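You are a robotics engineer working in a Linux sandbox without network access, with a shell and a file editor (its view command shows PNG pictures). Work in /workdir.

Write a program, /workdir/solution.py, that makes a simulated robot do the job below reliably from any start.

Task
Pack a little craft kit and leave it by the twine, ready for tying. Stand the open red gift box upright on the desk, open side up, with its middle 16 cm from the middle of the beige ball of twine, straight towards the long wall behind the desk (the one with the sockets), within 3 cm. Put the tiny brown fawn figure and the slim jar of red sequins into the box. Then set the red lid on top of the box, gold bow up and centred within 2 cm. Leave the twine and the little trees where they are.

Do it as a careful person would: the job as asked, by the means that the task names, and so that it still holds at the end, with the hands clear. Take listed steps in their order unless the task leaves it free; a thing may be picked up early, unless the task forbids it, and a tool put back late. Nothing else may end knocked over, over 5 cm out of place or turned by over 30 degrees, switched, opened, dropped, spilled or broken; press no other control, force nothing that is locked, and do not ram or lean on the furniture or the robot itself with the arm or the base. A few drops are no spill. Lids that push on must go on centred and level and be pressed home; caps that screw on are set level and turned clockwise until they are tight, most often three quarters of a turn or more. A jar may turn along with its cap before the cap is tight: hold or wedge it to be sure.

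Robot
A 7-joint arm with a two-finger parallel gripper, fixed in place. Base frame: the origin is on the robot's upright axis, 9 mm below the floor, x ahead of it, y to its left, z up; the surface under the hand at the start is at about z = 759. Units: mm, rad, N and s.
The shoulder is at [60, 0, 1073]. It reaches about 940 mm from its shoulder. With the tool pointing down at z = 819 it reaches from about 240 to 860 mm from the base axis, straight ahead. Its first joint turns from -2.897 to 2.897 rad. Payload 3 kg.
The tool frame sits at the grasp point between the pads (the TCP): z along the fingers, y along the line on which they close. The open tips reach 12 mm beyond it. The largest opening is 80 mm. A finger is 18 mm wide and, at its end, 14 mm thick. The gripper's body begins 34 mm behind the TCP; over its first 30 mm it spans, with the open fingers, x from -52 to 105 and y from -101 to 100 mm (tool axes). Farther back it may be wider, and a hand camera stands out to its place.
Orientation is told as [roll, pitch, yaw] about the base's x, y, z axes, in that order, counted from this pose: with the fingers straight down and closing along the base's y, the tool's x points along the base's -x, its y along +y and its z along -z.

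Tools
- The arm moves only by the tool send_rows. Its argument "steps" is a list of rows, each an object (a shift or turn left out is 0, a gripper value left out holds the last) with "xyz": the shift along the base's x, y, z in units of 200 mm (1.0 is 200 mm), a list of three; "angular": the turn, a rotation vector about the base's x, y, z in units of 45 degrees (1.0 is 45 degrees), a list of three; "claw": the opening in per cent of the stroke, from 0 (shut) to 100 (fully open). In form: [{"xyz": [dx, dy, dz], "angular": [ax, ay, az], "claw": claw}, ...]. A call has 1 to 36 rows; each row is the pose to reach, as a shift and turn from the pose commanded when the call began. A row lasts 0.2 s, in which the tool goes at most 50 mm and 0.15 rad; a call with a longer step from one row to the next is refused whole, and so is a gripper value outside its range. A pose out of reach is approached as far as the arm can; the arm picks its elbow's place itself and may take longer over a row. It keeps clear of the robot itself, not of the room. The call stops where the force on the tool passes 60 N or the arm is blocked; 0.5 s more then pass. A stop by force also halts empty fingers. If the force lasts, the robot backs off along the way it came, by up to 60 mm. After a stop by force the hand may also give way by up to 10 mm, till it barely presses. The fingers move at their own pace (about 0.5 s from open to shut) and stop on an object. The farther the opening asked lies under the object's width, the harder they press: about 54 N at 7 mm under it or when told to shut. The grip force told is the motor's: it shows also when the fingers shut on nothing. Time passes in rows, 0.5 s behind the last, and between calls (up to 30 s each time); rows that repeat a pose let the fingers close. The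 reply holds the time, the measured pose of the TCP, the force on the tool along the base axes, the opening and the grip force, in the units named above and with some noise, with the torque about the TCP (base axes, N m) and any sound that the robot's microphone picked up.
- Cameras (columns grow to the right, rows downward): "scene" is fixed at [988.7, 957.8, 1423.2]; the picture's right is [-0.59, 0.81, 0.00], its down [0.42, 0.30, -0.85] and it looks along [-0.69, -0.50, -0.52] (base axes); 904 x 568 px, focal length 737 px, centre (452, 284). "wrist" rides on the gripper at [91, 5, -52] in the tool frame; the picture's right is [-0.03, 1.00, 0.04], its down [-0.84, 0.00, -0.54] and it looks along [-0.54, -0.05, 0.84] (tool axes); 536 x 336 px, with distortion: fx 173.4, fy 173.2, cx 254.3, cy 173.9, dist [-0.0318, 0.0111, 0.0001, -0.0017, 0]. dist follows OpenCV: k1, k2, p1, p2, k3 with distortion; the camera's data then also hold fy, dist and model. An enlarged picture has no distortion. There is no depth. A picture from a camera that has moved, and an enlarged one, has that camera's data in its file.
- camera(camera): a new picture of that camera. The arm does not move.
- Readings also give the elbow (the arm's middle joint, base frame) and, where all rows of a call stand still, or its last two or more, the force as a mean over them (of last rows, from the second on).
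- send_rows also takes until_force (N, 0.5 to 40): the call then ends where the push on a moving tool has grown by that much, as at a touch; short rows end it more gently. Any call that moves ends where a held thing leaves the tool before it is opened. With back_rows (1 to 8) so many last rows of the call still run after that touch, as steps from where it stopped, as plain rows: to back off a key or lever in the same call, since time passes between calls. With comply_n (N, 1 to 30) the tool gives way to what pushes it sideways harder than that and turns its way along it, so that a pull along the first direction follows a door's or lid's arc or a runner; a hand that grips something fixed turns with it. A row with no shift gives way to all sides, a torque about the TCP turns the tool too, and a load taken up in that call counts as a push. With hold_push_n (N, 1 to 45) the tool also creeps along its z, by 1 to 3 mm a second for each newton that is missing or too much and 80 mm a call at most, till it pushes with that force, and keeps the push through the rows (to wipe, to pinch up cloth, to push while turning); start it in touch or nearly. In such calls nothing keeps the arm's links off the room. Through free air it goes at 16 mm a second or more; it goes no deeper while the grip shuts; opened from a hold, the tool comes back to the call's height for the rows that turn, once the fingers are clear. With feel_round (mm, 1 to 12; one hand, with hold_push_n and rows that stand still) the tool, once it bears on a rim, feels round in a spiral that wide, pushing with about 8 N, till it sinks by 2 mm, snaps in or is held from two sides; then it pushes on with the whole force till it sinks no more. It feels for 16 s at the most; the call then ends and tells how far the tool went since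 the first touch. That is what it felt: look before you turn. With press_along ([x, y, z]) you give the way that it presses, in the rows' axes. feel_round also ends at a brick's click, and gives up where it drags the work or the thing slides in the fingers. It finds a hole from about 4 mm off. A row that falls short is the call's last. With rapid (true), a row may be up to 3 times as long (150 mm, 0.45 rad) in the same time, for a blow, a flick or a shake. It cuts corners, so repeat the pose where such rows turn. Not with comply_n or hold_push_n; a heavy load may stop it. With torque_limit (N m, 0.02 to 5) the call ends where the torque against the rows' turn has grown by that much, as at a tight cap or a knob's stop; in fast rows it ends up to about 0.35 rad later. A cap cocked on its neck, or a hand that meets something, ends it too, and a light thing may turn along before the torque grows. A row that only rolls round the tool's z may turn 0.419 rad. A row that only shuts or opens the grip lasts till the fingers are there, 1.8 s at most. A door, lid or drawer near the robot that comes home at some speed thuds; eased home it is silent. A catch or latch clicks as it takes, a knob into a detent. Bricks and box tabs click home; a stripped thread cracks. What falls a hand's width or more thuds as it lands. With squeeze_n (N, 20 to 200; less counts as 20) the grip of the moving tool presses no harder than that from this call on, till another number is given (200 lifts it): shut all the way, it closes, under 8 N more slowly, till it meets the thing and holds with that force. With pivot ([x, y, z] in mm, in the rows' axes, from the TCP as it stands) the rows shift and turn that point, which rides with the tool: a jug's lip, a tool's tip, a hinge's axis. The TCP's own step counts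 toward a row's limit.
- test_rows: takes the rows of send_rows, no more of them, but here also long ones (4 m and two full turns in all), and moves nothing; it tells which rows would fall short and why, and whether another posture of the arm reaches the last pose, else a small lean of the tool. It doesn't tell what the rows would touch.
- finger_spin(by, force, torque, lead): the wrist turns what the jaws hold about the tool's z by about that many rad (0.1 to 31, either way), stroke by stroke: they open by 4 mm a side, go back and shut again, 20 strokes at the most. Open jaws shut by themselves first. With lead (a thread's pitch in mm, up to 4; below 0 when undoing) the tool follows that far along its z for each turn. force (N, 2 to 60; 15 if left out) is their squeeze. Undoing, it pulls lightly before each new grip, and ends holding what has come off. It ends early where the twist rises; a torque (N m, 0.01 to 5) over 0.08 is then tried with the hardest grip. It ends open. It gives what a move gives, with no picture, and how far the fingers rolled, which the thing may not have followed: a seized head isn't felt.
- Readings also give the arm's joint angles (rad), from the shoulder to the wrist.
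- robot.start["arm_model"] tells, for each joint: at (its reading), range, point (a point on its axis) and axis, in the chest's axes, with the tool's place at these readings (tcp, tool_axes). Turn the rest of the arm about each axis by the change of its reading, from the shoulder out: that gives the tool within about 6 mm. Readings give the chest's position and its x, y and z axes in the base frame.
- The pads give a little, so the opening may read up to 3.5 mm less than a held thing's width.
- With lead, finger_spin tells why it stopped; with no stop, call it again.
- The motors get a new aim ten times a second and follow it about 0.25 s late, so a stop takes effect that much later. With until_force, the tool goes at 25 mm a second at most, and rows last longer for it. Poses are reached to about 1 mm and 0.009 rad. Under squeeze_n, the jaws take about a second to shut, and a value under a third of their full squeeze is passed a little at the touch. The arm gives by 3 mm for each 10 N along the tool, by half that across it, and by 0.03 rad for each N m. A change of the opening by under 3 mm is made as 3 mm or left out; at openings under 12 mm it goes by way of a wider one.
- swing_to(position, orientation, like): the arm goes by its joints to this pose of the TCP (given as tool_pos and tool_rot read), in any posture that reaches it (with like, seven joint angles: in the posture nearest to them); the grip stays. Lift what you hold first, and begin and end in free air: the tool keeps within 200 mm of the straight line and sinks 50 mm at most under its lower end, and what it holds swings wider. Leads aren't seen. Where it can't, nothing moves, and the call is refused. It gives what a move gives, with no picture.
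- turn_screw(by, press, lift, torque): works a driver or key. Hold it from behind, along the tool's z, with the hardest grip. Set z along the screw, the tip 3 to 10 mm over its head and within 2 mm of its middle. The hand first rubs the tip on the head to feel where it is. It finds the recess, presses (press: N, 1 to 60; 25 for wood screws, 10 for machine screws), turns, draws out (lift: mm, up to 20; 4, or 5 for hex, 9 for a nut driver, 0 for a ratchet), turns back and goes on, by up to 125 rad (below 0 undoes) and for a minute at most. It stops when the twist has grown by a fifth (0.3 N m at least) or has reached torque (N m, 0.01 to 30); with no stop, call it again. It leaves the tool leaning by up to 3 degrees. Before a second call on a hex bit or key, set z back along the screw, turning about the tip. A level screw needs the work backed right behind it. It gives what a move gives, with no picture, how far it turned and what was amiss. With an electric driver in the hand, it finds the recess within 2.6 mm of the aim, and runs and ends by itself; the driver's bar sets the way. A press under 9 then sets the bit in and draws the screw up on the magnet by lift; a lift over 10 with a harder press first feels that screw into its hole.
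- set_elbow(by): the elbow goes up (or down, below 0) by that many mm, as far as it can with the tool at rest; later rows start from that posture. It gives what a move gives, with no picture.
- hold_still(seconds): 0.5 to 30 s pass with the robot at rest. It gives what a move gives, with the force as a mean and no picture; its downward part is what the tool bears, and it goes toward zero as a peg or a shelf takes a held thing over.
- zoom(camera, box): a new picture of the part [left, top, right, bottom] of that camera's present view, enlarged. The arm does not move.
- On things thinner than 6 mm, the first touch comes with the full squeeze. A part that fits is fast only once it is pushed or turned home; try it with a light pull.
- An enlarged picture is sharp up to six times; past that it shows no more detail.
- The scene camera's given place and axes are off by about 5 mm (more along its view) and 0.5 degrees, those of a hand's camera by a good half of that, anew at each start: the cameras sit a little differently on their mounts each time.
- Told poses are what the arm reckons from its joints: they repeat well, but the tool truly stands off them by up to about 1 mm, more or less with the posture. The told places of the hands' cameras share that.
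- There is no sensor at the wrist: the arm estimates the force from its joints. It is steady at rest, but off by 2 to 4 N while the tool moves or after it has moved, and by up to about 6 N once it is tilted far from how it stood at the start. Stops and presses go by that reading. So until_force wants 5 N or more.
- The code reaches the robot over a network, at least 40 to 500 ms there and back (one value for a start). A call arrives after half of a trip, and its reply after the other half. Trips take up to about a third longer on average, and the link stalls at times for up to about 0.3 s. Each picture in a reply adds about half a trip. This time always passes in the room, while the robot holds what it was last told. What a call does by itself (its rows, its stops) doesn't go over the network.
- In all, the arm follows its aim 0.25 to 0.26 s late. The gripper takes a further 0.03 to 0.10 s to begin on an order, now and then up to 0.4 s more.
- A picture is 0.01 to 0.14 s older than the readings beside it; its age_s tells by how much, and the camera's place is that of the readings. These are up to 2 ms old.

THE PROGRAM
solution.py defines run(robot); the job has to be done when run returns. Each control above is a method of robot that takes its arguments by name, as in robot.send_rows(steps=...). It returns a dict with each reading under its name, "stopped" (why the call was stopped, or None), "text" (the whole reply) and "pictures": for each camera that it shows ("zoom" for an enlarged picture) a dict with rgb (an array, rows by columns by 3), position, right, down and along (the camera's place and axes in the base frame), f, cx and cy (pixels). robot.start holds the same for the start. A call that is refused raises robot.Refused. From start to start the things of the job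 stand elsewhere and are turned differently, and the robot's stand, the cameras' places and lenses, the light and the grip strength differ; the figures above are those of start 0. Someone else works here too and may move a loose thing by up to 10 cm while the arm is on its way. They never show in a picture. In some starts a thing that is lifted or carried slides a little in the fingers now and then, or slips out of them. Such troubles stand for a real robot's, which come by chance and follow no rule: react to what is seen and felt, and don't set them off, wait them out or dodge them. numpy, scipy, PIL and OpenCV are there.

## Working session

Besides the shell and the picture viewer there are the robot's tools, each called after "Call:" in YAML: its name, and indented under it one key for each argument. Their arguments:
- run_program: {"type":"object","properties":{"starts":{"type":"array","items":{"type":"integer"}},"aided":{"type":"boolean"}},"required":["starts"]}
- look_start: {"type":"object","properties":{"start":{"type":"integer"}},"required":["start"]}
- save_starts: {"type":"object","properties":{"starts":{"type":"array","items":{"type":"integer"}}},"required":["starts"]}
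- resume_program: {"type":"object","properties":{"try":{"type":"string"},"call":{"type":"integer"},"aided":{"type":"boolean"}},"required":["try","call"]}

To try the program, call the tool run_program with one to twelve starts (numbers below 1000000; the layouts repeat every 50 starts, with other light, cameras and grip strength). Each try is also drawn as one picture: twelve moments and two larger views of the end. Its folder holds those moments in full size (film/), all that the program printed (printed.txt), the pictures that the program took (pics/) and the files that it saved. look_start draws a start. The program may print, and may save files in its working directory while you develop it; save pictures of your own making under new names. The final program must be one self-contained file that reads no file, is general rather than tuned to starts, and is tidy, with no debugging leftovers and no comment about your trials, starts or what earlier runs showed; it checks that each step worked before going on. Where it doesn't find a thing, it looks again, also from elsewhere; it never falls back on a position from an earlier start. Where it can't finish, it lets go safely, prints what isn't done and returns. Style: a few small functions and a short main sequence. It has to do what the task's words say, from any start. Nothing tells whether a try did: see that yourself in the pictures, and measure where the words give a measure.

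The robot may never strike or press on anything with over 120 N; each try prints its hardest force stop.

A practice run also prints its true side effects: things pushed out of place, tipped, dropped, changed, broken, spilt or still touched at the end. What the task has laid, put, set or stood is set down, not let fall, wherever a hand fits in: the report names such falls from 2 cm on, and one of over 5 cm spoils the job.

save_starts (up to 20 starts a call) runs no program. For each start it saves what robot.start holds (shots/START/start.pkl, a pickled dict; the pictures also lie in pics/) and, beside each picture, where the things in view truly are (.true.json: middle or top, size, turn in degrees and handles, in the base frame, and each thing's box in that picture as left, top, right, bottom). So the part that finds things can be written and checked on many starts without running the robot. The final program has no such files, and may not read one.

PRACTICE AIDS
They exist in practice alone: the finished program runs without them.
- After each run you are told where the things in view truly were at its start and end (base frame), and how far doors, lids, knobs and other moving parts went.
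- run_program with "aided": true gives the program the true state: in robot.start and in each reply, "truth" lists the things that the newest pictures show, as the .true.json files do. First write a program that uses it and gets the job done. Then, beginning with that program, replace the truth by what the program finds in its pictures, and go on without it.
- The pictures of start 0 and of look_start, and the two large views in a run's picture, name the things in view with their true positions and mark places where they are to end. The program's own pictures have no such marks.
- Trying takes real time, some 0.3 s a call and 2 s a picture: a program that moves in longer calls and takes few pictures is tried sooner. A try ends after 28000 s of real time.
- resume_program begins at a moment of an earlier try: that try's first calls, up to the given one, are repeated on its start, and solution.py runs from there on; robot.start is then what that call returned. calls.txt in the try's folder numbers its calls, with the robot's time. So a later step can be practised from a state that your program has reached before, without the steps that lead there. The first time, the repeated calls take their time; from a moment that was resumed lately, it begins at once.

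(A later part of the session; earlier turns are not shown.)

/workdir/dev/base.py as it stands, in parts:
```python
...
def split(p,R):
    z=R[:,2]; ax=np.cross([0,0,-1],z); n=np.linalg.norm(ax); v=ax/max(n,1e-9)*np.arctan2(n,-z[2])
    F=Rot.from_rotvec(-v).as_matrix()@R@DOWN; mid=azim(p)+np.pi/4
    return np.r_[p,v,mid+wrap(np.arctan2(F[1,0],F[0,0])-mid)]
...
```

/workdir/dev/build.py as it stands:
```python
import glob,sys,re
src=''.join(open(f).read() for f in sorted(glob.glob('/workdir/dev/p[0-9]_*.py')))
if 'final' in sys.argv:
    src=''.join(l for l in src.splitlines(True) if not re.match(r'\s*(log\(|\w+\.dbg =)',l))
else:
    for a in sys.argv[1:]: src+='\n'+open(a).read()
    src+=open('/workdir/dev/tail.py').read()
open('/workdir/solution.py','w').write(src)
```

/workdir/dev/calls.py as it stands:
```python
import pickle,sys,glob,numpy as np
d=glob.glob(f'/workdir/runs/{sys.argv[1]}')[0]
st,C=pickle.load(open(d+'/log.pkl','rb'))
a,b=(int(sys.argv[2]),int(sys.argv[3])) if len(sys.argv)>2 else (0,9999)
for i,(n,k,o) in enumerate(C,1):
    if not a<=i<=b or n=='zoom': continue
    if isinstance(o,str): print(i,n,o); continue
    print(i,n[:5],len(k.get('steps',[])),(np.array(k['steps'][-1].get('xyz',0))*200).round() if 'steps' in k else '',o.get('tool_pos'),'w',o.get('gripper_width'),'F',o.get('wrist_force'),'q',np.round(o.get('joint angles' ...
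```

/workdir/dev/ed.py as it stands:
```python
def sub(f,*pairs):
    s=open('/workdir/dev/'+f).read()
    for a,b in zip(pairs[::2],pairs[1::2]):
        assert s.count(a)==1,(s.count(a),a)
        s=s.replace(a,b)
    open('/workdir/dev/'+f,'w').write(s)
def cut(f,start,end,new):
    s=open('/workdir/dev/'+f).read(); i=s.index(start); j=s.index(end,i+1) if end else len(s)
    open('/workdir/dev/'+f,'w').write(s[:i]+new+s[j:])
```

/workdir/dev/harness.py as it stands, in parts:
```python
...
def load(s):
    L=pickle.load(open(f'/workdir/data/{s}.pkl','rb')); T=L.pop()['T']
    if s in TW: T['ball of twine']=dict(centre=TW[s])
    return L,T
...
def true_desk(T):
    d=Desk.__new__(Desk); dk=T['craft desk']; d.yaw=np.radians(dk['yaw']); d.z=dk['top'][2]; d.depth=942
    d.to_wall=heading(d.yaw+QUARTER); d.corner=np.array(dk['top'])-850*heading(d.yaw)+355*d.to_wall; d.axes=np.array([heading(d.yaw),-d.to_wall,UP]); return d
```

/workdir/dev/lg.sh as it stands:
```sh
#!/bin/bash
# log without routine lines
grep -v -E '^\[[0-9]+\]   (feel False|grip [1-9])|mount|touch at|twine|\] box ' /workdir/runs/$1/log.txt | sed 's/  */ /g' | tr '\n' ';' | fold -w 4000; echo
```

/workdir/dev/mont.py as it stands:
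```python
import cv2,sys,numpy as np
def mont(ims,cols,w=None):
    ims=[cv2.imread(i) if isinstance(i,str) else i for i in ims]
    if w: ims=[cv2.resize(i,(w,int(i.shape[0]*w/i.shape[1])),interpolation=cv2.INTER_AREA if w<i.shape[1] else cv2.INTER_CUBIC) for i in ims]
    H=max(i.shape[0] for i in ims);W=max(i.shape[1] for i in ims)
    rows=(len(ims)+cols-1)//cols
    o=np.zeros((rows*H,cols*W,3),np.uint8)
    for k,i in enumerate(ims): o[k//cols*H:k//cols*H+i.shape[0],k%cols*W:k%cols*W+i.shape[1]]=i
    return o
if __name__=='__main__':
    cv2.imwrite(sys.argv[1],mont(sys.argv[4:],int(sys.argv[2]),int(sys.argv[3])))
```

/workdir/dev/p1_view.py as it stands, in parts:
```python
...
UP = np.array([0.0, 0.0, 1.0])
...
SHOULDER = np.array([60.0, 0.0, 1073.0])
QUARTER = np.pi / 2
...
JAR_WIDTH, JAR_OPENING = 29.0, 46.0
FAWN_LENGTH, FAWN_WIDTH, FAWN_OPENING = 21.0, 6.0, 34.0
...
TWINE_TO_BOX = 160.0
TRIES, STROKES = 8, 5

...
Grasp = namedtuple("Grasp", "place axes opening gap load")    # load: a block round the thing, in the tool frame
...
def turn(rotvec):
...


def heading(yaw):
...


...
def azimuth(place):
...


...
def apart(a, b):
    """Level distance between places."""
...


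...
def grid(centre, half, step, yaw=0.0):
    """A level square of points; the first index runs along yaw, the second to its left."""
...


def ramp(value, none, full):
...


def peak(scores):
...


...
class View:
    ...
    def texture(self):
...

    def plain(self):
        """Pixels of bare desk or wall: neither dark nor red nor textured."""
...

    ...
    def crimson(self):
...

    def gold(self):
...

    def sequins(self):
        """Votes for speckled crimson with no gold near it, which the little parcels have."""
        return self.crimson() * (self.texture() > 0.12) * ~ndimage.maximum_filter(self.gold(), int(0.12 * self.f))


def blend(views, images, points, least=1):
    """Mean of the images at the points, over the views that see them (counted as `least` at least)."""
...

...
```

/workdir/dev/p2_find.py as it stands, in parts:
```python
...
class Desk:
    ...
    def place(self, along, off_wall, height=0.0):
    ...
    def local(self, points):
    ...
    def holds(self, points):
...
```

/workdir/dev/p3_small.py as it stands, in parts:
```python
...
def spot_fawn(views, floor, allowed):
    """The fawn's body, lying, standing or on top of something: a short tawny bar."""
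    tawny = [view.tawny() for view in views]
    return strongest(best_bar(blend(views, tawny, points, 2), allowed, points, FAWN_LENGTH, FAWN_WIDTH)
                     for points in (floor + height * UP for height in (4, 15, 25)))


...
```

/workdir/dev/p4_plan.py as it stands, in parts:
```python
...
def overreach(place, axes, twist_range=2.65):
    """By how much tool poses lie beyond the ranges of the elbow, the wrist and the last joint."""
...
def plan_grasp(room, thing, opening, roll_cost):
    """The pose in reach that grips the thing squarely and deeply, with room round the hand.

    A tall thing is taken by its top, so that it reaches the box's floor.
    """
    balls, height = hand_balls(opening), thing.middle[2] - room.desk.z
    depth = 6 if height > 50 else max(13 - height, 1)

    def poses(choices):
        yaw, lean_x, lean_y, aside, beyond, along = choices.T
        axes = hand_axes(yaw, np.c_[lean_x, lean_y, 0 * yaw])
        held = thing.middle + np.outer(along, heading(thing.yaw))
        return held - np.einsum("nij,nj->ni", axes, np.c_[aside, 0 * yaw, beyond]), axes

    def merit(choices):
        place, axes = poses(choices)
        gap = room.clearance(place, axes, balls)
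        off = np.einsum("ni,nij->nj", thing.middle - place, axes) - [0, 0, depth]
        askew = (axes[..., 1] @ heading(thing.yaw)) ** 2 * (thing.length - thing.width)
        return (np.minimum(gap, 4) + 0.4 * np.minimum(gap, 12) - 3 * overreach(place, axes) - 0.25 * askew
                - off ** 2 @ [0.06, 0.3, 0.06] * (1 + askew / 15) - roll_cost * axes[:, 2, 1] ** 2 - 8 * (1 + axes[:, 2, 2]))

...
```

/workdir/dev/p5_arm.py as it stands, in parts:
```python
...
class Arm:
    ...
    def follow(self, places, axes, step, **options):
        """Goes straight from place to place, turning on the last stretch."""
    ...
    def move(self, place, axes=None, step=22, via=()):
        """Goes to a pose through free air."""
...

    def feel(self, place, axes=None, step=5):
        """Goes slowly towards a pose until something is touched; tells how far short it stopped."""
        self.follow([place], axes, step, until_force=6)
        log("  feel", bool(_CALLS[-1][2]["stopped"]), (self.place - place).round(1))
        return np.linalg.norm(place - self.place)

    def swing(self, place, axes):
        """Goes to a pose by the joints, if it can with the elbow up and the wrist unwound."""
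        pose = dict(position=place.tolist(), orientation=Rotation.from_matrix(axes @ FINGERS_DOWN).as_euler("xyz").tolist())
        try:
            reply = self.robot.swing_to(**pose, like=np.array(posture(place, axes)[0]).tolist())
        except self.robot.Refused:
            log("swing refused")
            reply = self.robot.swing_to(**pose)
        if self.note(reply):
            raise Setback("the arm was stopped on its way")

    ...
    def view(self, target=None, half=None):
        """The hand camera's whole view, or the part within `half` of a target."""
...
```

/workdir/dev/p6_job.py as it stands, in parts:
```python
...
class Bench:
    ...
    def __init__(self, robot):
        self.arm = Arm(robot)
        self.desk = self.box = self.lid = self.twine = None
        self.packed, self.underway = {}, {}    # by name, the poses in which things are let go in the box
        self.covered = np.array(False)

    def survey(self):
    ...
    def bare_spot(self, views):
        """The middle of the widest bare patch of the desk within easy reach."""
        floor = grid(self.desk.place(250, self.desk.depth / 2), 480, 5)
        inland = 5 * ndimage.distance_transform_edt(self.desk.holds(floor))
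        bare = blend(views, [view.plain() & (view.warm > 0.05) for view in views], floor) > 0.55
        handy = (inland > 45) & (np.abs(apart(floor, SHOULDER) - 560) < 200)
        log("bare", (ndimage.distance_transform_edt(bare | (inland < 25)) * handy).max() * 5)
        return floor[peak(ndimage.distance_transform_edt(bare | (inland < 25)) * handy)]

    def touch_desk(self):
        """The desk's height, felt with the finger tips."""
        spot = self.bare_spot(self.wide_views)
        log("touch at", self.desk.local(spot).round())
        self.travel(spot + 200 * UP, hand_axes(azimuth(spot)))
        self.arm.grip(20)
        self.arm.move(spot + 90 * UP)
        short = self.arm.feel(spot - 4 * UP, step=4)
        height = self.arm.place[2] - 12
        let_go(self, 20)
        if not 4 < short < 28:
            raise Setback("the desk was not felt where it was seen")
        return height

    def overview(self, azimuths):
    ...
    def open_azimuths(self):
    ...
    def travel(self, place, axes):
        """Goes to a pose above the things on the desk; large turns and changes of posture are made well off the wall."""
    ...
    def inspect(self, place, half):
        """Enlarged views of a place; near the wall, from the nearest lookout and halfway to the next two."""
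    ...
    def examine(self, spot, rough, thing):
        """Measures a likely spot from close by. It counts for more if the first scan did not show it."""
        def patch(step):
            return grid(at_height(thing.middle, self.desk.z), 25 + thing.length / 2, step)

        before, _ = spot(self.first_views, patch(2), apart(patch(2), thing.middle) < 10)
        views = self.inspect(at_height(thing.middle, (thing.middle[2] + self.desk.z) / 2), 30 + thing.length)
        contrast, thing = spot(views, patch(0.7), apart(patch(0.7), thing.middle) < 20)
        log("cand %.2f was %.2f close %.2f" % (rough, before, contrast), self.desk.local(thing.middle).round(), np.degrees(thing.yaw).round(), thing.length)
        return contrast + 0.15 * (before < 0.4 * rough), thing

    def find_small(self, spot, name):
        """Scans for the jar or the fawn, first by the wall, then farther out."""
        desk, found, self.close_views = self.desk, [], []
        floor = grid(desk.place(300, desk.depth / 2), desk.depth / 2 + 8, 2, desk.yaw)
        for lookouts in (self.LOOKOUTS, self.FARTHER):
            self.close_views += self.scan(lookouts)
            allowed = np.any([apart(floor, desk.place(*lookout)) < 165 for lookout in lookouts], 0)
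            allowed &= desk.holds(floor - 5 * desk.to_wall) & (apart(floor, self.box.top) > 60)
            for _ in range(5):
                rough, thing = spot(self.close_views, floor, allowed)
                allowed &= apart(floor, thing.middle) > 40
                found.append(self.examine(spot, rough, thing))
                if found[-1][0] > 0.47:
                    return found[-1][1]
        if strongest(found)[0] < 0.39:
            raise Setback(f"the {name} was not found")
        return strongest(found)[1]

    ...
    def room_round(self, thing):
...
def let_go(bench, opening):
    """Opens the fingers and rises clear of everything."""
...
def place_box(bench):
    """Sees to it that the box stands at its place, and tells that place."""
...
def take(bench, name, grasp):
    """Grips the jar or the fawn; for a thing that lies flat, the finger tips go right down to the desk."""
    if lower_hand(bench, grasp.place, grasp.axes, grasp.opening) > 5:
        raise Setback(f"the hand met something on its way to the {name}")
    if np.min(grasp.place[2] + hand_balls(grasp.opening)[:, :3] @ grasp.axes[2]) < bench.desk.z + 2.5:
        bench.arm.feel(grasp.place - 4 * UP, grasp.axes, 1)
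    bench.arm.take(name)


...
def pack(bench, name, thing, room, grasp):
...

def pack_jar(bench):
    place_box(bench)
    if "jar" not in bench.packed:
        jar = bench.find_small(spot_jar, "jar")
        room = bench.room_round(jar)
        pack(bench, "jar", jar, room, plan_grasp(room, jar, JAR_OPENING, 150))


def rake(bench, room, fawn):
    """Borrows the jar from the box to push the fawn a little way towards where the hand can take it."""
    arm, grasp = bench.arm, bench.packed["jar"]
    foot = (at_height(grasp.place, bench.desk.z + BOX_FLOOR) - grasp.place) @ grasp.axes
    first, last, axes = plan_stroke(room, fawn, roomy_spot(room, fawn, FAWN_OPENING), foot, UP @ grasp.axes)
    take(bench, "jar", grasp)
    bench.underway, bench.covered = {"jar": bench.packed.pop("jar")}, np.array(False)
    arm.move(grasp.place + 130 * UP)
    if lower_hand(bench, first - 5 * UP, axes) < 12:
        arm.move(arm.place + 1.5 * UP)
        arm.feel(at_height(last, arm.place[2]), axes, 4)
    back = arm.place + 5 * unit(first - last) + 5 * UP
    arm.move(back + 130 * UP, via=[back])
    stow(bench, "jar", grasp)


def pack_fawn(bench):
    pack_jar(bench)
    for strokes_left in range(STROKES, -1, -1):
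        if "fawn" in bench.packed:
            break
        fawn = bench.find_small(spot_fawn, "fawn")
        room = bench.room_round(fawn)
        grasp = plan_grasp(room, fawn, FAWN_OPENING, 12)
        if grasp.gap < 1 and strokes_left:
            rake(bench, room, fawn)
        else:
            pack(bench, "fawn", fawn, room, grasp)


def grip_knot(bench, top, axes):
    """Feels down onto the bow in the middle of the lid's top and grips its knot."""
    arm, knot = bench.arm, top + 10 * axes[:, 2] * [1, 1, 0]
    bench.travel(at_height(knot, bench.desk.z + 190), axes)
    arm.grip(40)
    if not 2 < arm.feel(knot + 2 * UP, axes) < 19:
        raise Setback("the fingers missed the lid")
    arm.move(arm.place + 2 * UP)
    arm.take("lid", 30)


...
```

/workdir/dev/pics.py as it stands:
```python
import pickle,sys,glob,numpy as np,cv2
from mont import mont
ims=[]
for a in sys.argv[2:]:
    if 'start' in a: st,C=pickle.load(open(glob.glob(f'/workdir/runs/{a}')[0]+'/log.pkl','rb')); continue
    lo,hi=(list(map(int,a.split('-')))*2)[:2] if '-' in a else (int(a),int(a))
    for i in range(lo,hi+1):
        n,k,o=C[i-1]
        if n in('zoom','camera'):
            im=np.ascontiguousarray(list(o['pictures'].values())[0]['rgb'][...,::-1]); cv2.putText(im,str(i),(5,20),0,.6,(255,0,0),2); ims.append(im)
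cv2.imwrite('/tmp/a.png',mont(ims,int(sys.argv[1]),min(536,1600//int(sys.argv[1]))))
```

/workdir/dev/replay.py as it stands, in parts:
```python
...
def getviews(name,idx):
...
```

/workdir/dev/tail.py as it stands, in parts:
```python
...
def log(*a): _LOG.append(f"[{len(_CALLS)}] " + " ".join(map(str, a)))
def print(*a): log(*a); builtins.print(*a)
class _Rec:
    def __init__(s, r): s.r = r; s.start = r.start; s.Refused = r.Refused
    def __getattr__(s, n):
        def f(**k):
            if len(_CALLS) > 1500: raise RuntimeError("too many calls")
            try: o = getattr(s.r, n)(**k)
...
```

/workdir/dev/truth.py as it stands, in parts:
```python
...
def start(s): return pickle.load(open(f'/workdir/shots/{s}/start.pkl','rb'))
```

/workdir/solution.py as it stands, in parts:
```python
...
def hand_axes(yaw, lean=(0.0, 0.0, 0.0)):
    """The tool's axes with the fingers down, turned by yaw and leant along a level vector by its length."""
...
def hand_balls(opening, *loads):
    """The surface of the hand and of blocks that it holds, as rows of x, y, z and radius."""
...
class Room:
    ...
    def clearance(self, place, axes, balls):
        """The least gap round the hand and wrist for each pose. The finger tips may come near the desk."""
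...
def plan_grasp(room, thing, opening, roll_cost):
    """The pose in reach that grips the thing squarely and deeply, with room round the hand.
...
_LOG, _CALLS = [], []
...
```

View /tmp/a.png

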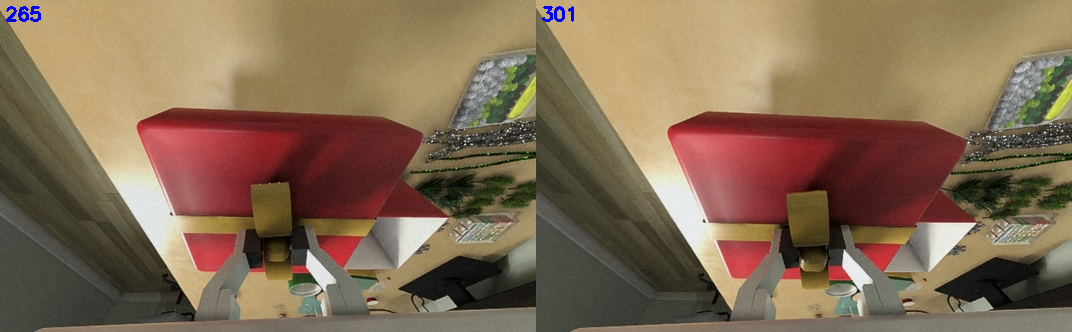

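```bash
cd /workdir/dev && cat > /tmp/e.py <<'E'
from ed import *
sub('p1_view.py','''        return self.crimson() * (self.texture() > 0.12) * ~ndimage.maximum_filter(self.gold(), int(0.12 * self.f))
''','''        parcels = ndimage.minimum_filter(self.gold(), int(0.012 * self.f))
        return self.crimson() * (self.texture() > 0.12) * ~ndimage.maximum_filter(parcels, int(0.16 * self.f))
''')
sub('p3_small.py','(4, 15, 25)','(4, 16, 28)')
sub('p4_plan.py','''    A tall thing is taken by its top, so that it reaches the box's floor.
''','''    The jar is taken with the finger tips, so that it reaches far down into the box.
''','depth = 6 if height > 50 else','depth = 6 if thing.width > 20 else',
'''        askew = (axes[..., 1] @ heading(thing.yaw)) ** 2 * (thing.length - thing.width)
        return (np.minimum(gap, 4) + 0.4 * np.minimum(gap, 12) - 3 * overreach(place, axes) - 0.25 * askew
''','''        lengthwise = np.abs(axes[..., 1] @ heading(thing.yaw))
        askew = lengthwise ** 2 * (thing.length - thing.width)
        too_wide = np.maximum(thing.width + lengthwise * (thing.length - thing.width) + 12 - opening, 0)
        return (np.minimum(gap, 4) + 0.4 * np.minimum(gap, 12) - 3 * (overreach(place, axes) + too_wide) - 0.25 * askew
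''')
sub('p6_job.py','''        self.arm.move(spot + 90 * UP)
        short = self.arm.feel(spot - 4 * UP, step=4)
''','''        self.arm.feel(spot + 36 * UP)
        short = self.arm.feel(spot - 4 * UP, step=1.5)
''','(before < 0.4 * rough)','(before + 0.05 < 0.4 * rough)',
'''            allowed &= desk.holds(floor - 5 * desk.to_wall) & (apart(floor, self.box.top) > 60)
''','''            allowed &= free
''','''        for lookouts in (self.LOOKOUTS, self.FARTHER):
''','''        free = desk.holds(floor - 5 * desk.to_wall) & (apart(floor, self.box.top) > 60) & (apart(floor, self.twine) > 42)
        for lookouts in (self.LOOKOUTS, self.FARTHER):
''','''            allowed = np.any([apart(floor, desk.place(*lookout)) < 165 for lookout in lookouts], 0)
            allowed &= free
''','''            allowed = free & np.any([apart(floor, desk.place(*lookout)) < 165 for lookout in lookouts], 0)
''')
E
PYTHONPATH=$PYTHONPATH:. python3 /tmp/e.py && python3 build.py && sed -n 130,142p /workdir/runs/032_start15/calls.txt | cut -c1-150
```

```text
130 199.7 s send_rows
131 204.9 s send_rows
132 206.5 s send_rows
133 208.5 s send_rows
134 211.4 s send_rows
135 212.7 s send_rows
136 213.6 s send_rows
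137 215.1 s send_rows
138 217.1 s send_rows
139 221.1 s swing_to
140 222.3 s send_rows
141 222.5 s zoom
142 223.8 s send_rows
```

Call:
resume_program:
  try: "032_start15"
  call: 139

```text
start 15: the program ran to its end; ended at 221 s after 0 calls; force stops 0; side effects: none; picture: runs/033_start15/film.png
truly, at the start (base frame, mm): gift box middle [344.0, 502.0, 792.0], turned -39.0 degrees; craft desk top [656.0, 1086.0, 743.0], turned 46.0 degrees; fawn figurine middle [29.0, 902.0, 757.0], turned -134.0 degrees; sequin jar middle [76.0, 886.0, 781.0], turned 56.0 degrees; box lid middle [656.0, 391.0, 769.0], turned -113.0 degrees
truly, at the end (base frame, mm): gift box middle [459.0, 724.0, 792.0], turned -44.0 degrees; craft desk top [656.0, 1086.0, 743.0], turned 46.0 degrees; fawn figurine middle [29.0, 902.0, 757.0], turned -134.0 degrees; sequin jar middle [163.0, 786.0, 763.0], turned -87.0 degrees; box lid middle [656.0, 391.0, 769.0], turned -113.0 degrees; pine pick middle [322.0, 681.0, 761.0], turned 63.0 degrees; glitter snowflake middle [358.0, 758.0, 744.0], turned -143.0 degrees; pine pick middle [290.0, 736.0, 761.0], turned 46.0 degrees; glitter snowflake middle [311.0, 780.0, 747.0], turned 14.0 degrees; glitter snowflake middle [340.0, 812.0, 746.0], turned -145.0 degrees; glitter snowflake middle [382.0, 830.0, 746.0], turned 29.0 degrees; pine pick middle [261.0, 651.0, 760.0], turned 46.0 degrees; glitter snowflake middle [292.0, 796.0, 747.0], turned 47.0 degrees; pine pick middle [238.0, 708.0, 760.0], turned 46.0 degrees; glitter snowflake middle [319.0, 835.0, 748.0], turned 14.0 degrees; sponge middle [497.0, 843.0, 760.0]
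f.lens = View(robot.start["pictures"]["wrist"])
                     ~~~~~~~~~~~~~~~~~~~~~~~^^^^^^^^^
KeyError: 'wrist'
```

Call:
resume_program:
  try: "032_start15"
  call: 140

```text
start 15: the program ran to its end; ended at 222 s after 0 calls; force stops 0; side effects: none; picture: runs/034_start15/film.png
truly, at the start (base frame, mm): gift box middle [344.0, 502.0, 792.0], turned -39.0 degrees; craft desk top [656.0, 1086.0, 743.0], turned 46.0 degrees; fawn figurine middle [29.0, 902.0, 757.0], turned -134.0 degrees; sequin jar middle [76.0, 886.0, 781.0], turned 56.0 degrees; box lid middle [656.0, 391.0, 769.0], turned -113.0 degrees
truly, at the end (base frame, mm): gift box middle [459.0, 724.0, 792.0], turned -44.0 degrees; fawn figurine middle [29.0, 902.0, 757.0], turned -134.0 degrees; sequin jar middle [163.0, 786.0, 763.0], turned -87.0 degrees; box lid middle [656.0, 391.0, 769.0], turned -113.0 degrees; pine pick middle [322.0, 681.0, 761.0], turned 63.0 degrees; glitter snowflake middle [358.0, 758.0, 744.0], turned -143.0 degrees; pine pick middle [290.0, 736.0, 761.0], turned 46.0 degrees; glitter snowflake middle [311.0, 780.0, 747.0], turned 14.0 degrees; glitter snowflake middle [340.0, 812.0, 746.0], turned -145.0 degrees; glitter snowflake middle [382.0, 830.0, 746.0], turned 29.0 degrees; pine pick middle [261.0, 651.0, 760.0], turned 46.0 degrees; glitter snowflake middle [292.0, 796.0, 747.0], turned 47.0 degrees; glitter snowflake middle [319.0, 835.0, 748.0], turned 14.0 degrees; pine pick middle [238.0, 708.0, 760.0], turned 46.0 degrees; sponge middle [497.0, 843.0, 760.0]; glitter snowflake middle [270.0, 805.0, 744.0], turned -136.0 degrees
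f.lens = View(robot.start["pictures"]["wrist"])
                     ~~~~~~~~~~~~~~~~~~~~~~~^^^^^^^^^
KeyError: 'wrist'
```

```bash
cd /workdir/dev && cat > /tmp/e.py <<'E'
from ed import *
sub('tail.py','''    def __init__(s, r): s.r = r; s.start = r.start; s.Refused = r.Refused
''','''    def __init__(s, r):
        s.r = r; s.start = dict(r.start); s.Refused = r.Refused
        if "wrist" not in s.start["pictures"]: s.start["pictures"] = r.camera(camera="wrist")["pictures"]
''')
E
PYTHONPATH=$PYTHONPATH:. python3 /tmp/e.py && python3 build.py
```

```text
(no output)
```

Call:
resume_program:
  try: "032_start15"
  call: 140

```text
start 15: the program ran to its end; ended at 1381 s after 780 calls; force stops 0; side effects: none; picture: runs/035_start15/film.png
truly, at the start (base frame, mm): gift box middle [344.0, 502.0, 792.0], turned -39.0 degrees; craft desk top [656.0, 1086.0, 743.0], turned 46.0 degrees; fawn figurine middle [29.0, 902.0, 757.0], turned -134.0 degrees; sequin jar middle [76.0, 886.0, 781.0], turned 56.0 degrees; box lid middle [656.0, 391.0, 769.0], turned -113.0 degrees
truly, at the end (base frame, mm): gift box middle [456.0, 720.0, 792.0], turned -44.0 degrees; fawn figurine middle [29.0, 902.0, 757.0], turned -134.0 degrees; sequin jar middle [444.0, 706.0, 763.0], turned -46.0 degrees; box lid middle [656.0, 391.0, 769.0], turned -113.0 degrees; fir sprig middle [158.0, 714.0, 751.0], turned 50.0 degrees; frosted bottle-brush tree middle [21.0, 791.0, 792.0], turned 46.0 degrees; tinsel pipe cleaner middle [127.0, 650.0, 754.0]; fir sprig middle [179.0, 730.0, 751.0], turned 50.0 degrees; mini teal bottle-brush tree middle [70.0, 785.0, 762.0], turned 47.0 degrees; leaning frosted bottle-brush tree middle [-3.0, 750.0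, 791.0], turned 46.0 degrees; tinsel pipe cleaner middle [101.0, 645.0, 749.0]; tinsel pipe cleaner middle [143.0, 649.0, 748.0]; fir sprig middle [110.0, 788.0, 751.0], turned 46.0 degrees; tinsel pipe cleaner middle [171.0, 674.0, 746.0]; tinsel pipe cleaner middle [159.0, 660.0, 746.0]; tinsel pipe cleaner middle [140.0, 647.0, 746.0]
Setback: the hand met something on its way to the jar.
Setback: the jar did not go into the box.
Setback: the hand met something on its way to the jar.
Setback: the hand met something on its way to the jar.
Setback: it found no way there; nothing moved.
Setback: it found no way there; nothing moved.
Setback: it found no way there; nothing moved.
Setback: it found no way there; nothing moved.
Setback: it found no way there; nothing moved.
Setback: it found no way there; nothing moved.
Setback: it found no way there; nothing moved.
Setback: it found no way there; nothing moved.
Not done: put the fawn into the box; set the lid on the box.
```

```bash
cd /workdir/dev && ./lg.sh 035_start15 | cut -c1-4000
```

```text
[44] bare 235.3720459187964;[50] feel True [ 0.3 -0.1 19.9];[105] cand 0.38 was 0.40 close 0.75 [301. 215. 14.] 17.0 60;[105] grasp gap -2.5 mid [ 0. -0. 6.] lean 0 roll 0.00 along 0.11;[105] release rise [48.] z [ 0.03 0.04 -1. ] [-10. -5. -38.];[105] lift 70;[113] feel True [0.2 0.3 6.1];[113] Setback: the hand met something on its way to the jar.;[160] cand 0.49 was 0.41 close 0.76 [305. 216. 14.] 17.0 60;[160] grasp gap -2.5 mid [-0. -0. 9.] lean 1 roll -0.00 along 0.17;[160] release rise [46.2] z [ 0.05 0.03 -1. ] [-10. -3. -39.];[160] lift 45;[167] feel True [ 1. -0.4 45.3];[168] feel True [-0.6 0.5 3.7];[169] grip 0 30.6;[172] rim [30 30 14 30];[173] feel True [ 0.2 -0.2 46.6];[173] Setback: the jar did not go into the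 box.;[185] gain [0 0];[231] cand 0.52 was 0.41 close 0.77 [301. 220. 14.] 34.0 60;[231] grasp gap -2.5 mid [0. 0. 6.] lean 1 roll -0.01 along 0.01;[231] release rise [48.9] z [ 0.04 0.03 -1. ] [-10. -8. -38.];[231] lift 45;[239] feel True [0.4 0.6 5.9];[239] Setback: the hand met something on its way to the jar.;[286] cand 0.54 was 0.41 close 0.77 [299. 220. 14.] 34.0 60;[286] grasp gap -2.5 mid [-1. 0. 6.] lean 0 roll 0.00 along 0.05;[286] release rise [48.5] z [ 0.05 0.04 -1. ] [-10. -2. -38.];[286] lift 45;[294] feel True [-0.2 -0.3 5.4];[294] Setback: the hand met something on its way to the jar.;[343] cand 0.55 was 0.41 close 0.77 [299. 220. 14.] 34.0 60;[343] grasp gap 2.5 mid [-6. -0. 10.] lean 9 roll 0.11 along 0.22;[343] release rise [44.8] z [ 0.06 0.06 -1. ] [ -9. -1. -41.];[343] lift 45;[352] grip 0 31.2;[355] rim [30 30 3 30];[363] gain [1608 1640];[409] cand 0.14 was 0.13 close 0.52 [282. 36. 16.] 52.0 21.0;[409] grasp gap -19.0 mid [ 1. 1. 11.] lean 46 roll -0.31 along 0.54;[409] roomy [326. 145. 16.] [11.6];[409] stroke [-1.54 -0.41 0.51 -0.06 32.48 60. ] [21.7] [5.6 0. 2.1] tilt 34.0 to [322. 82. 16.];[411] swing refused;[412] Setback: it found no way there; nothing moved.;[461] cand 0.14 was 0.13 close 0.52 [282. 36. 16.] 52.0 21.0;[461] grasp gap -18.8 mid [ 0. 1. 11.] lean 48 roll -0.32 along 0.57;[461] roomy [325. 145. 16.] [12.5];[461] stroke [ 4.65 -0.43 0.51 -0.06 33.39 54.68] [20.6] [5.9 0. 2.6] tilt 35.0 to [318. 77. 16.];[463] swing refused;[464] Setback: it found no way there; nothing moved.;[513] cand 0.13 was 0.13 close 0.53 [282. 36. 16.] 52.0 21.0;[513] grasp gap -18.0 mid [ 2. 2. 12.] lean 45 roll -0.32 along 0.52;[513] roomy [327. 144. 16.] [13.7];[513] stroke [ 1.64 -0.38 0.44 0.09 34. 59.79] [17.9] [6.1 0. 4.2] tilt 37.0 to [328. 75.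 16.];[515] swing refused;[516] Setback: it found no way there; nothing moved.;[565] cand 0.14 was 0.14 close 0.52 [282. 36. 16.] 52.0 21.0;[565] grasp gap -19.4 mid [ 2. 1. 11.] lean 46 roll -0.31 along 0.56;[565] roomy [325. 145. 16.] [12.5];[565] stroke [ 4.59 -0.44 0.55 -0.3 23.48 60. ] [18.5] [5. 0. 1.5] tilt 37.0 to [310. 89. 16.];[567] swing refused;[568] Setback: it found no way there; nothing moved.;[617] cand 0.12 was 0.14 close 0.51 [283. 36. 16.] 52.0 21.0;[617] grasp gap -19.0 mid [ 0. 2. 12.] lean 47 roll -0.35 along 0.52;[617] roomy [329. 145. 16.] [13.7];[617] stroke [ 4.72 -0.38 0.56 -0.36 22.24 60. ] [19.6] [5.6 0. 1.5] tilt 35.0 to [307. 91. 16.];[619] swing refused;[620] Setback: it found no way there; nothing moved.;[669] cand 0.13 was 0.13 close 0.51 [282. 36. 16.] 52.0 21.0;[669] grasp gap -19.9 mid [ 3. 1. 11.] lean 44 roll -0.26 along 0.56;[669] roomy [325. 146. 16.] [12.5];[669] stroke [ 4.74 -0.41 0.52 -0.08 30.83 59.01] [20.6] [5.6 0. 2.2] tilt 34.0 to [320. 81. 16.];[671] swing refused;[672] Setback: it found no way there; nothing moved.;[721] cand 0.13 was 0.13 close 0.51 [282. 36. 16.] 52.0 21.0;[721] grasp gap -17.3 mid [ 2. 2. 12.] lean 45 roll -0.31 along 0.54;[721] roomy [327. 147. 16.] [12.9];[721] stroke [-1.69 -0.46 0.53 -0.08 33.38 58.58] [21.2] [5.9 0. 2.3] tilt 37.0 to [320. 81. 16.];[723] swing refused;[724] Setback: it found no way there; nothing moved.;[773] cand 0.13 was 0.13 close 0.50 [282. 36. 
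16.] 52.0 21.0;[773] grasp gap -19.3 mid [ 2. 1. 11.] lean 46 roll -0.31 along 0.56;[773] roomy [327. 146. 16.] [12.5];[773] stroke [ 4.62 -0.45 0.52 -0.07 33.84 60. ] [21.] [5.6 0. 2.4] tilt 36.0 to [321. 82. 16.];[775] swing refused;[776] Setback: it found no way there; nothing moved.;[779] Not done: put the fawn into the box; set the lid on the box.;[779] rss 456 cpu 130;
```

```bash
cd /workdir/dev && python3 pics.py 3 035_start15 105 160 172 231 355 361 363; python3 calls.py 035_start15 166 178; cat > /tmp/t.py <<'E'
from replay import *
import re
for r in sorted(glob.glob('/workdir/runs/032*'))+sorted(glob.glob('/workdir/runs/029*')):
    name=r.split('/')[-1]; s=int(name.split('start')[1]); L,T=load(s); d=true_desk(T)
    V=getviews(name,range(1,44))[:5]
    floor = grid(d.place(250, d.depth / 2), 480, 5)
    bare = blend(V, [view.plain() & (view.warm > 0.05) for view in V], floor) > 0.55
    R=5*ndimage.distance_transform_edt(bare&d.holds(floor))*(np.abs(apart(floor, SHOULDER) - 560) < 200)
    print(name,R.max().round(),d.local(floor[peak(R)]).round(),re.findall('bare.*|touch at.*',open(r+'/log.txt').read())[:2])
E
OMP_NUM_THREADS=1 PYTHONPATH=$PYTHONPATH:. python3 /tmp/t.py
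```

```text
166 send_ 7 [-18.  17. -21.] [174.7, 790.9, 899.4] w 45.2 F [2.7, -1.9, 2.8] q [1.4, 1.1, 0.0, 0.8, -0.0, 1.2, -2.2] 
167 send_ 23 [   1.    0. -115.] [176.3, 790.7, 830.0] w 45.2 F [1.6, -0.2, -1.9] q [1.4, 1.2, 0.0, 0.8, -0.1, 1.2, -2.2] stopped in row 16: the force on the tool changed b
168 send_ 14 [ -1.   0. -65.] [174.7, 791.6, 768.4] w 45.2 F [-0.1, -0.6, -0.6] q [1.4, 1.3, 0.0, 0.7, -0.1, 1.1, -2.2] stopped in row 14: the force on the tool changed b
169 send_ 2 0 [174.8, 791.5, 768.7] w 30.6 F [0.1, -0.9, -0.8] q [1.4, 1.3, 0.0, 0.7, -0.1, 1.1, -2.2] 
170 send_ 10 [134. -38. 126.] [308.0, 753.6, 894.3] w 29.4 F [-0.2, -0.1, -1.8] q [1.2, 1.0, 0.1, 0.9, -0.1, 1.2, -2.3] 
171 send_ 8 [145. -40.  40.] [453.6, 713.0, 933.5] w 29.4 F [0.7, 0.7, -0.2] q [1.0, 1.2, 0.1, 0.6, -0.1, 1.3, -2.6] 
173 send_ 25 [  -0.    0. -125.] [453.4, 713.2, 855.5] w 29.4 F [1.8, -1.1, -1.3] q [1.0, 1.2, 0.1, 0.7, -0.1, 1.2, -2.6] stopped in row 18: the force on the tool changed b
174 send_ 4 [ 0.  0. 53.] [453.5, 713.7, 909.1] w 29.6 F [2.1, -0.2, -1.3] q [1.0, 1.2, 0.1, 0.6, -0.1, 1.3, -2.6] 
175 send_ 14 [-279.   78.   -0.] [174.7, 790.9, 908.6] w 29.4 F [1.9, -0.5, -2.6] q [1.4, 1.1, 0.2, 0.8, -0.2, 1.2, -2.1] 
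176 send_ 28 [   0.    1. -140.] [175.6, 791.9, 769.3] w 29.4 F [1.0, -1.4, -2.2] q [1.4, 1.3, 0.2, 0.7, -0.2, 1.1, -2.1] 
177 send_ 2 0 [175.4, 791.8, 769.2] w 43.4 F [0.6, -1.0, -1.2] q [1.4, 1.3, 0.2, 0.7, -0.2, 1.1, -2.1] 
178 send_ 7 [  0.   0. 153.] [175.1, 791.6, 921.2] w 43.4 F [0.9, -0.6, -0.3] q [1.4, 1.1, 0.1, 0.8, -0.1, 1.3, -2.1] 
032_start11 115.0 [252. 826.   0.] ['bare 145.60219778561037', 'touch at [257. 897.   0.]']
032_start12 95.0 [395. 471.   0.] ['bare 95.0', 'touch at [395. 476.   0.]']
032_start14 107.0 [456. 825.   0.] ['bare 129.0348790056394', 'touch at [ 51. 898.   0.]']
032_start15 124.0 [125. 738.   0.] ['bare 221.4158982548453', 'touch at [ 44. 897.   0.]']
032_start16 111.0 [395. 494.   0.] ['bare 111.01801655587259', 'touch at [400. 489.   0.]']
032_start17 115.0 [345. 811.   0.] ['bare 165.30275254816542', 'touch at [387. 870.   0.]']
032_start18 141.0 [453. 790.   0.] ['bare 219.14607000811128', 'touch at [431. 897.   0.]']
032_start19 123.0 [315. 743.   0.] ['bare 122.57650672131263', 'touch at [307. 743.   0.]']
032_start7 90.0 [423. 472.   0.] ['bare 93.40770846134703', 'touch at [ 47. 699.   0.]']
032_start9 153.0 [503. 744.   0.] ['bare 152.3975065412817', 'touch at [505. 747.   0.]']
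029_start0 125.0 [393. 532.   0.] ['bare 176.70597047072292', 'touch at [ 38. 909.   0.]']
029_start10 120.0 [134. 769.   0.] ['bare 186.07794065928397', 'touch at [ 48. 936.   0.]']
029_start15 124.0 [125. 738.   0.] ['bare 221.4158982548453', 'touch at [ 44. 897.   0.]']
029_start3 125.0 [420. 494.   0.] ['bare 150.08331019803634', 'touch at [466. 876.   0.]']
029_start5 137.0 [433. 806.   0.] ['bare 167.10774967068403', 'touch at [419. 895.   0.]']
029_start7 90.0 [423. 472.   0.] ['bare 93.40770846134703', 'touch at [ 47. 699.   0.]']
```

View /tmp/a.png

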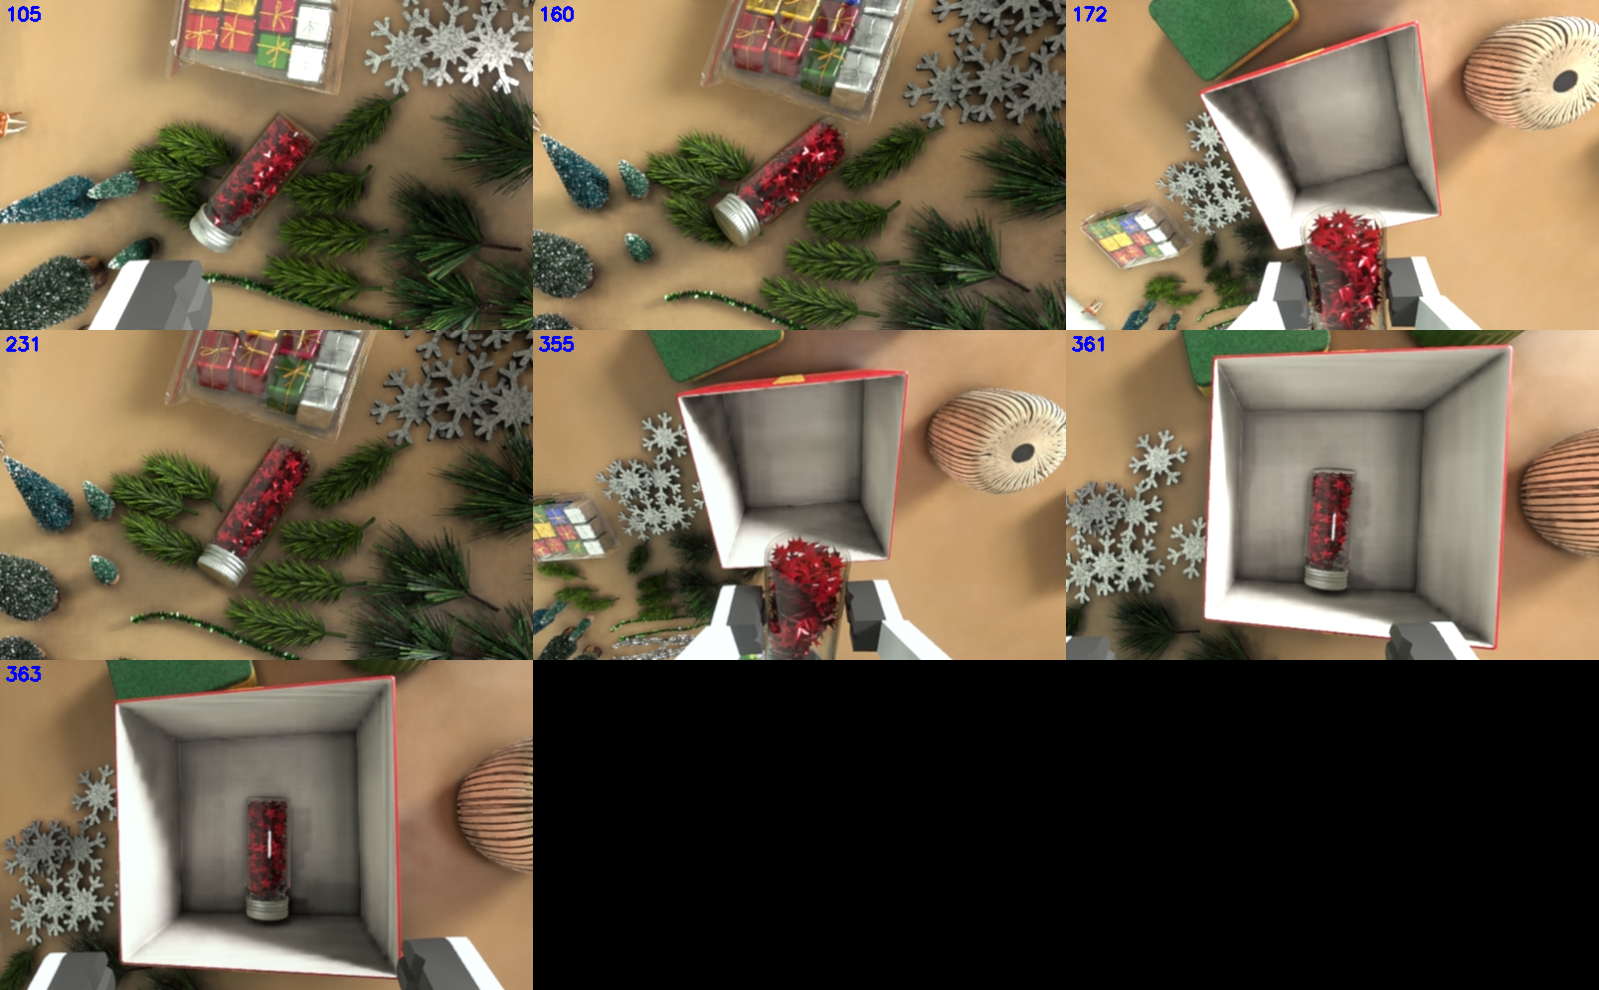

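```bash
cd /workdir/dev && cat > /tmp/e.py <<'E'
from ed import *
sub('p1_view.py','TRIES, STROKES = 8, 5','TRIES, STROKES = 8, 10')
cut('p5_arm.py','    def feel(','    def swing(','''    def feel(self, place, axes=None, step=5):
        """Goes slowly towards a pose until something is felt twice at one place; tells how far short it stopped."""
        for _ in range(4):
            before = self.place
            if not self.follow([place], axes, step, until_force=6) or np.linalg.norm(self.place - before) < 3:
                break
            log("  again", (self.place - place).round(1))
        log("  feel", bool(_CALLS[-1][2]["stopped"]), (self.place - place).round(1))
        return np.linalg.norm(place - self.place)

''')
open('p3_small.py','a').write('''

def cap_yaw(views, jar):
    """The way in which a lying jar's grey, ribbed cap points."""
    ribbed = [ramp(np.abs(view.warm), 0.105, 0.035) * (view.texture() > 0.08) for view in views]
    log("cap", [blend(views, ribbed, grid(jar.middle + 38 * heading(yaw), 9, 1, yaw)).mean().round(2) for yaw in (jar.yaw, jar.yaw + np.pi)])
    return max(jar.yaw, jar.yaw + np.pi,
               key=lambda yaw: blend(views, ribbed, grid(jar.middle + 38 * heading(yaw), 9, 1, yaw)).mean())
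''')
cut('p6_job.py','        inland = 5 *','    def touch_desk','''        bare = blend(views, [view.plain() & (view.warm > 0.05) for view in views], floor) > 0.55
        handy = np.abs(apart(floor, SHOULDER) - 560) < 200
        log("bare", (ndimage.distance_transform_edt(bare & self.desk.holds(floor)) * handy).max().round() * 5)
        return floor[peak(ndimage.distance_transform_edt(bare & self.desk.holds(floor)) * handy)]

''')
sub('p6_job.py','grasp.axes, grasp.opening) > 5:','grasp.axes, grasp.opening) > 11:',
'''        self.covered = np.array(False)
''','''        self.covered, self.strokes = np.array(False), 0
''')
cut('p6_job.py','def pack_jar(','def rake(','''def right_jar(bench, jar, room):
    """Takes a lying jar to the bare desk; if the hand has room to grip it aslant by its cap end, it is stood up there."""
    arm, spot = bench.arm, bench.bare_spot(bench.overview(bench.open_azimuths()))
    yaw, across = cap_yaw(bench.inspect(jar.middle, 90), jar), azimuth(spot) + QUARTER
    place, axes = jar.middle + 28 * heading(yaw) + 3 * UP, hand_axes(yaw, -np.pi / 4 * heading(yaw))
    gap = room.clearance(place[None], axes[None], hand_balls(JAR_OPENING))[0] - overreach(place, axes)
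    log("slant gap %.1f" % gap, bench.desk.local(spot).round())
    if gap > 0:
        grasp, down = Grasp(place, axes, JAR_OPENING, gap, None), hand_axes(across, np.pi / 4 * heading(across))
    else:
        grasp = plan_grasp(room, jar, JAR_OPENING, 150)
        down = turn((across - yaw) * UP) @ grasp.axes
    take(bench, "jar", grasp)
    arm.move(arm.place + 150 * UP)
    bench.travel(spot + 190 * UP, down)
    arm.feel(spot + 10 * UP, down)
    let_go(bench, JAR_OPENING)


def pack_jar(bench):
    place_box(bench)
    for moves_left in (2, 1, 0):
        if "jar" in bench.packed:
            break
        jar = bench.find_small(spot_jar, "jar")
        room = bench.room_round(jar)
        if jar.length > jar.width and moves_left:
            right_jar(bench, jar, room)
        else:
            pack(bench, "jar", jar, room, plan_grasp(room, jar, JAR_OPENING, 150))


''')
cut('p6_job.py','def pack_fawn(','def grip_knot(','''def pack_fawn(bench):
    pack_jar(bench)
    while "fawn" not in bench.packed:
        fawn = bench.find_small(spot_fawn, "fawn")
        room = bench.room_round(fawn)
        grasp = plan_grasp(room, fawn, FAWN_OPENING, 12)
        if bench.strokes < STROKES and grasp.gap < 1 - bench.strokes / 2:
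            bench.strokes += 1
            rake(bench, room, fawn)
        else:
            pack(bench, "fawn", fawn, room, grasp)


''')
E
PYTHONPATH=$PYTHONPATH:. python3 /tmp/e.py && python3 build.py && python3 -c "import ast;ast.parse(open('/workdir/solution.py').read())"
```

```text
(no output)
```

Call:
resume_program:
  try: "032_start15"
  call: 140

```text
start 15: the program ran to its end; ended at 2402 s after 1385 calls; force stops 0; side effects: none; picture: runs/036_start15/film.png
truly, at the start (base frame, mm): gift box middle [344.0, 502.0, 792.0], turned -39.0 degrees; craft desk top [656.0, 1086.0, 743.0], turned 46.0 degrees; fawn figurine middle [29.0, 902.0, 757.0], turned -134.0 degrees; sequin jar middle [76.0, 886.0, 781.0], turned 56.0 degrees; box lid middle [656.0, 391.0, 769.0], turned -113.0 degrees
truly, at the end (base frame, mm): gift box middle [459.0, 724.0, 792.0], turned -44.0 degrees; craft desk top [656.0, 1086.0, 743.0], turned 46.0 degrees; fawn figurine middle [94.0, 880.0, 747.0], turned -116.0 degrees; sequin jar middle [441.0, 692.0, 785.0], turned 72.0 degrees; box lid middle [657.0, 393.0, 769.0], turned -113.0 degrees; ball of twine middle [575.0, 615.0, 779.0], turned 46.0 degrees
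Setback: the jar is not to be seen in the box.
Setback: the hand met something on its way to the jar.
Setback: the hand met something on its way to the jar.
Setback: the hand met something on its way to the jar.
Setback: the hand met something on its way to the jar.
Setback: the hand met something on its way to the jar.
Setback: the hand met something on its way to the jar.
Setback: the hand met something on its way to the jar.
Not done: put the fawn into the box; set the lid on the box.
```

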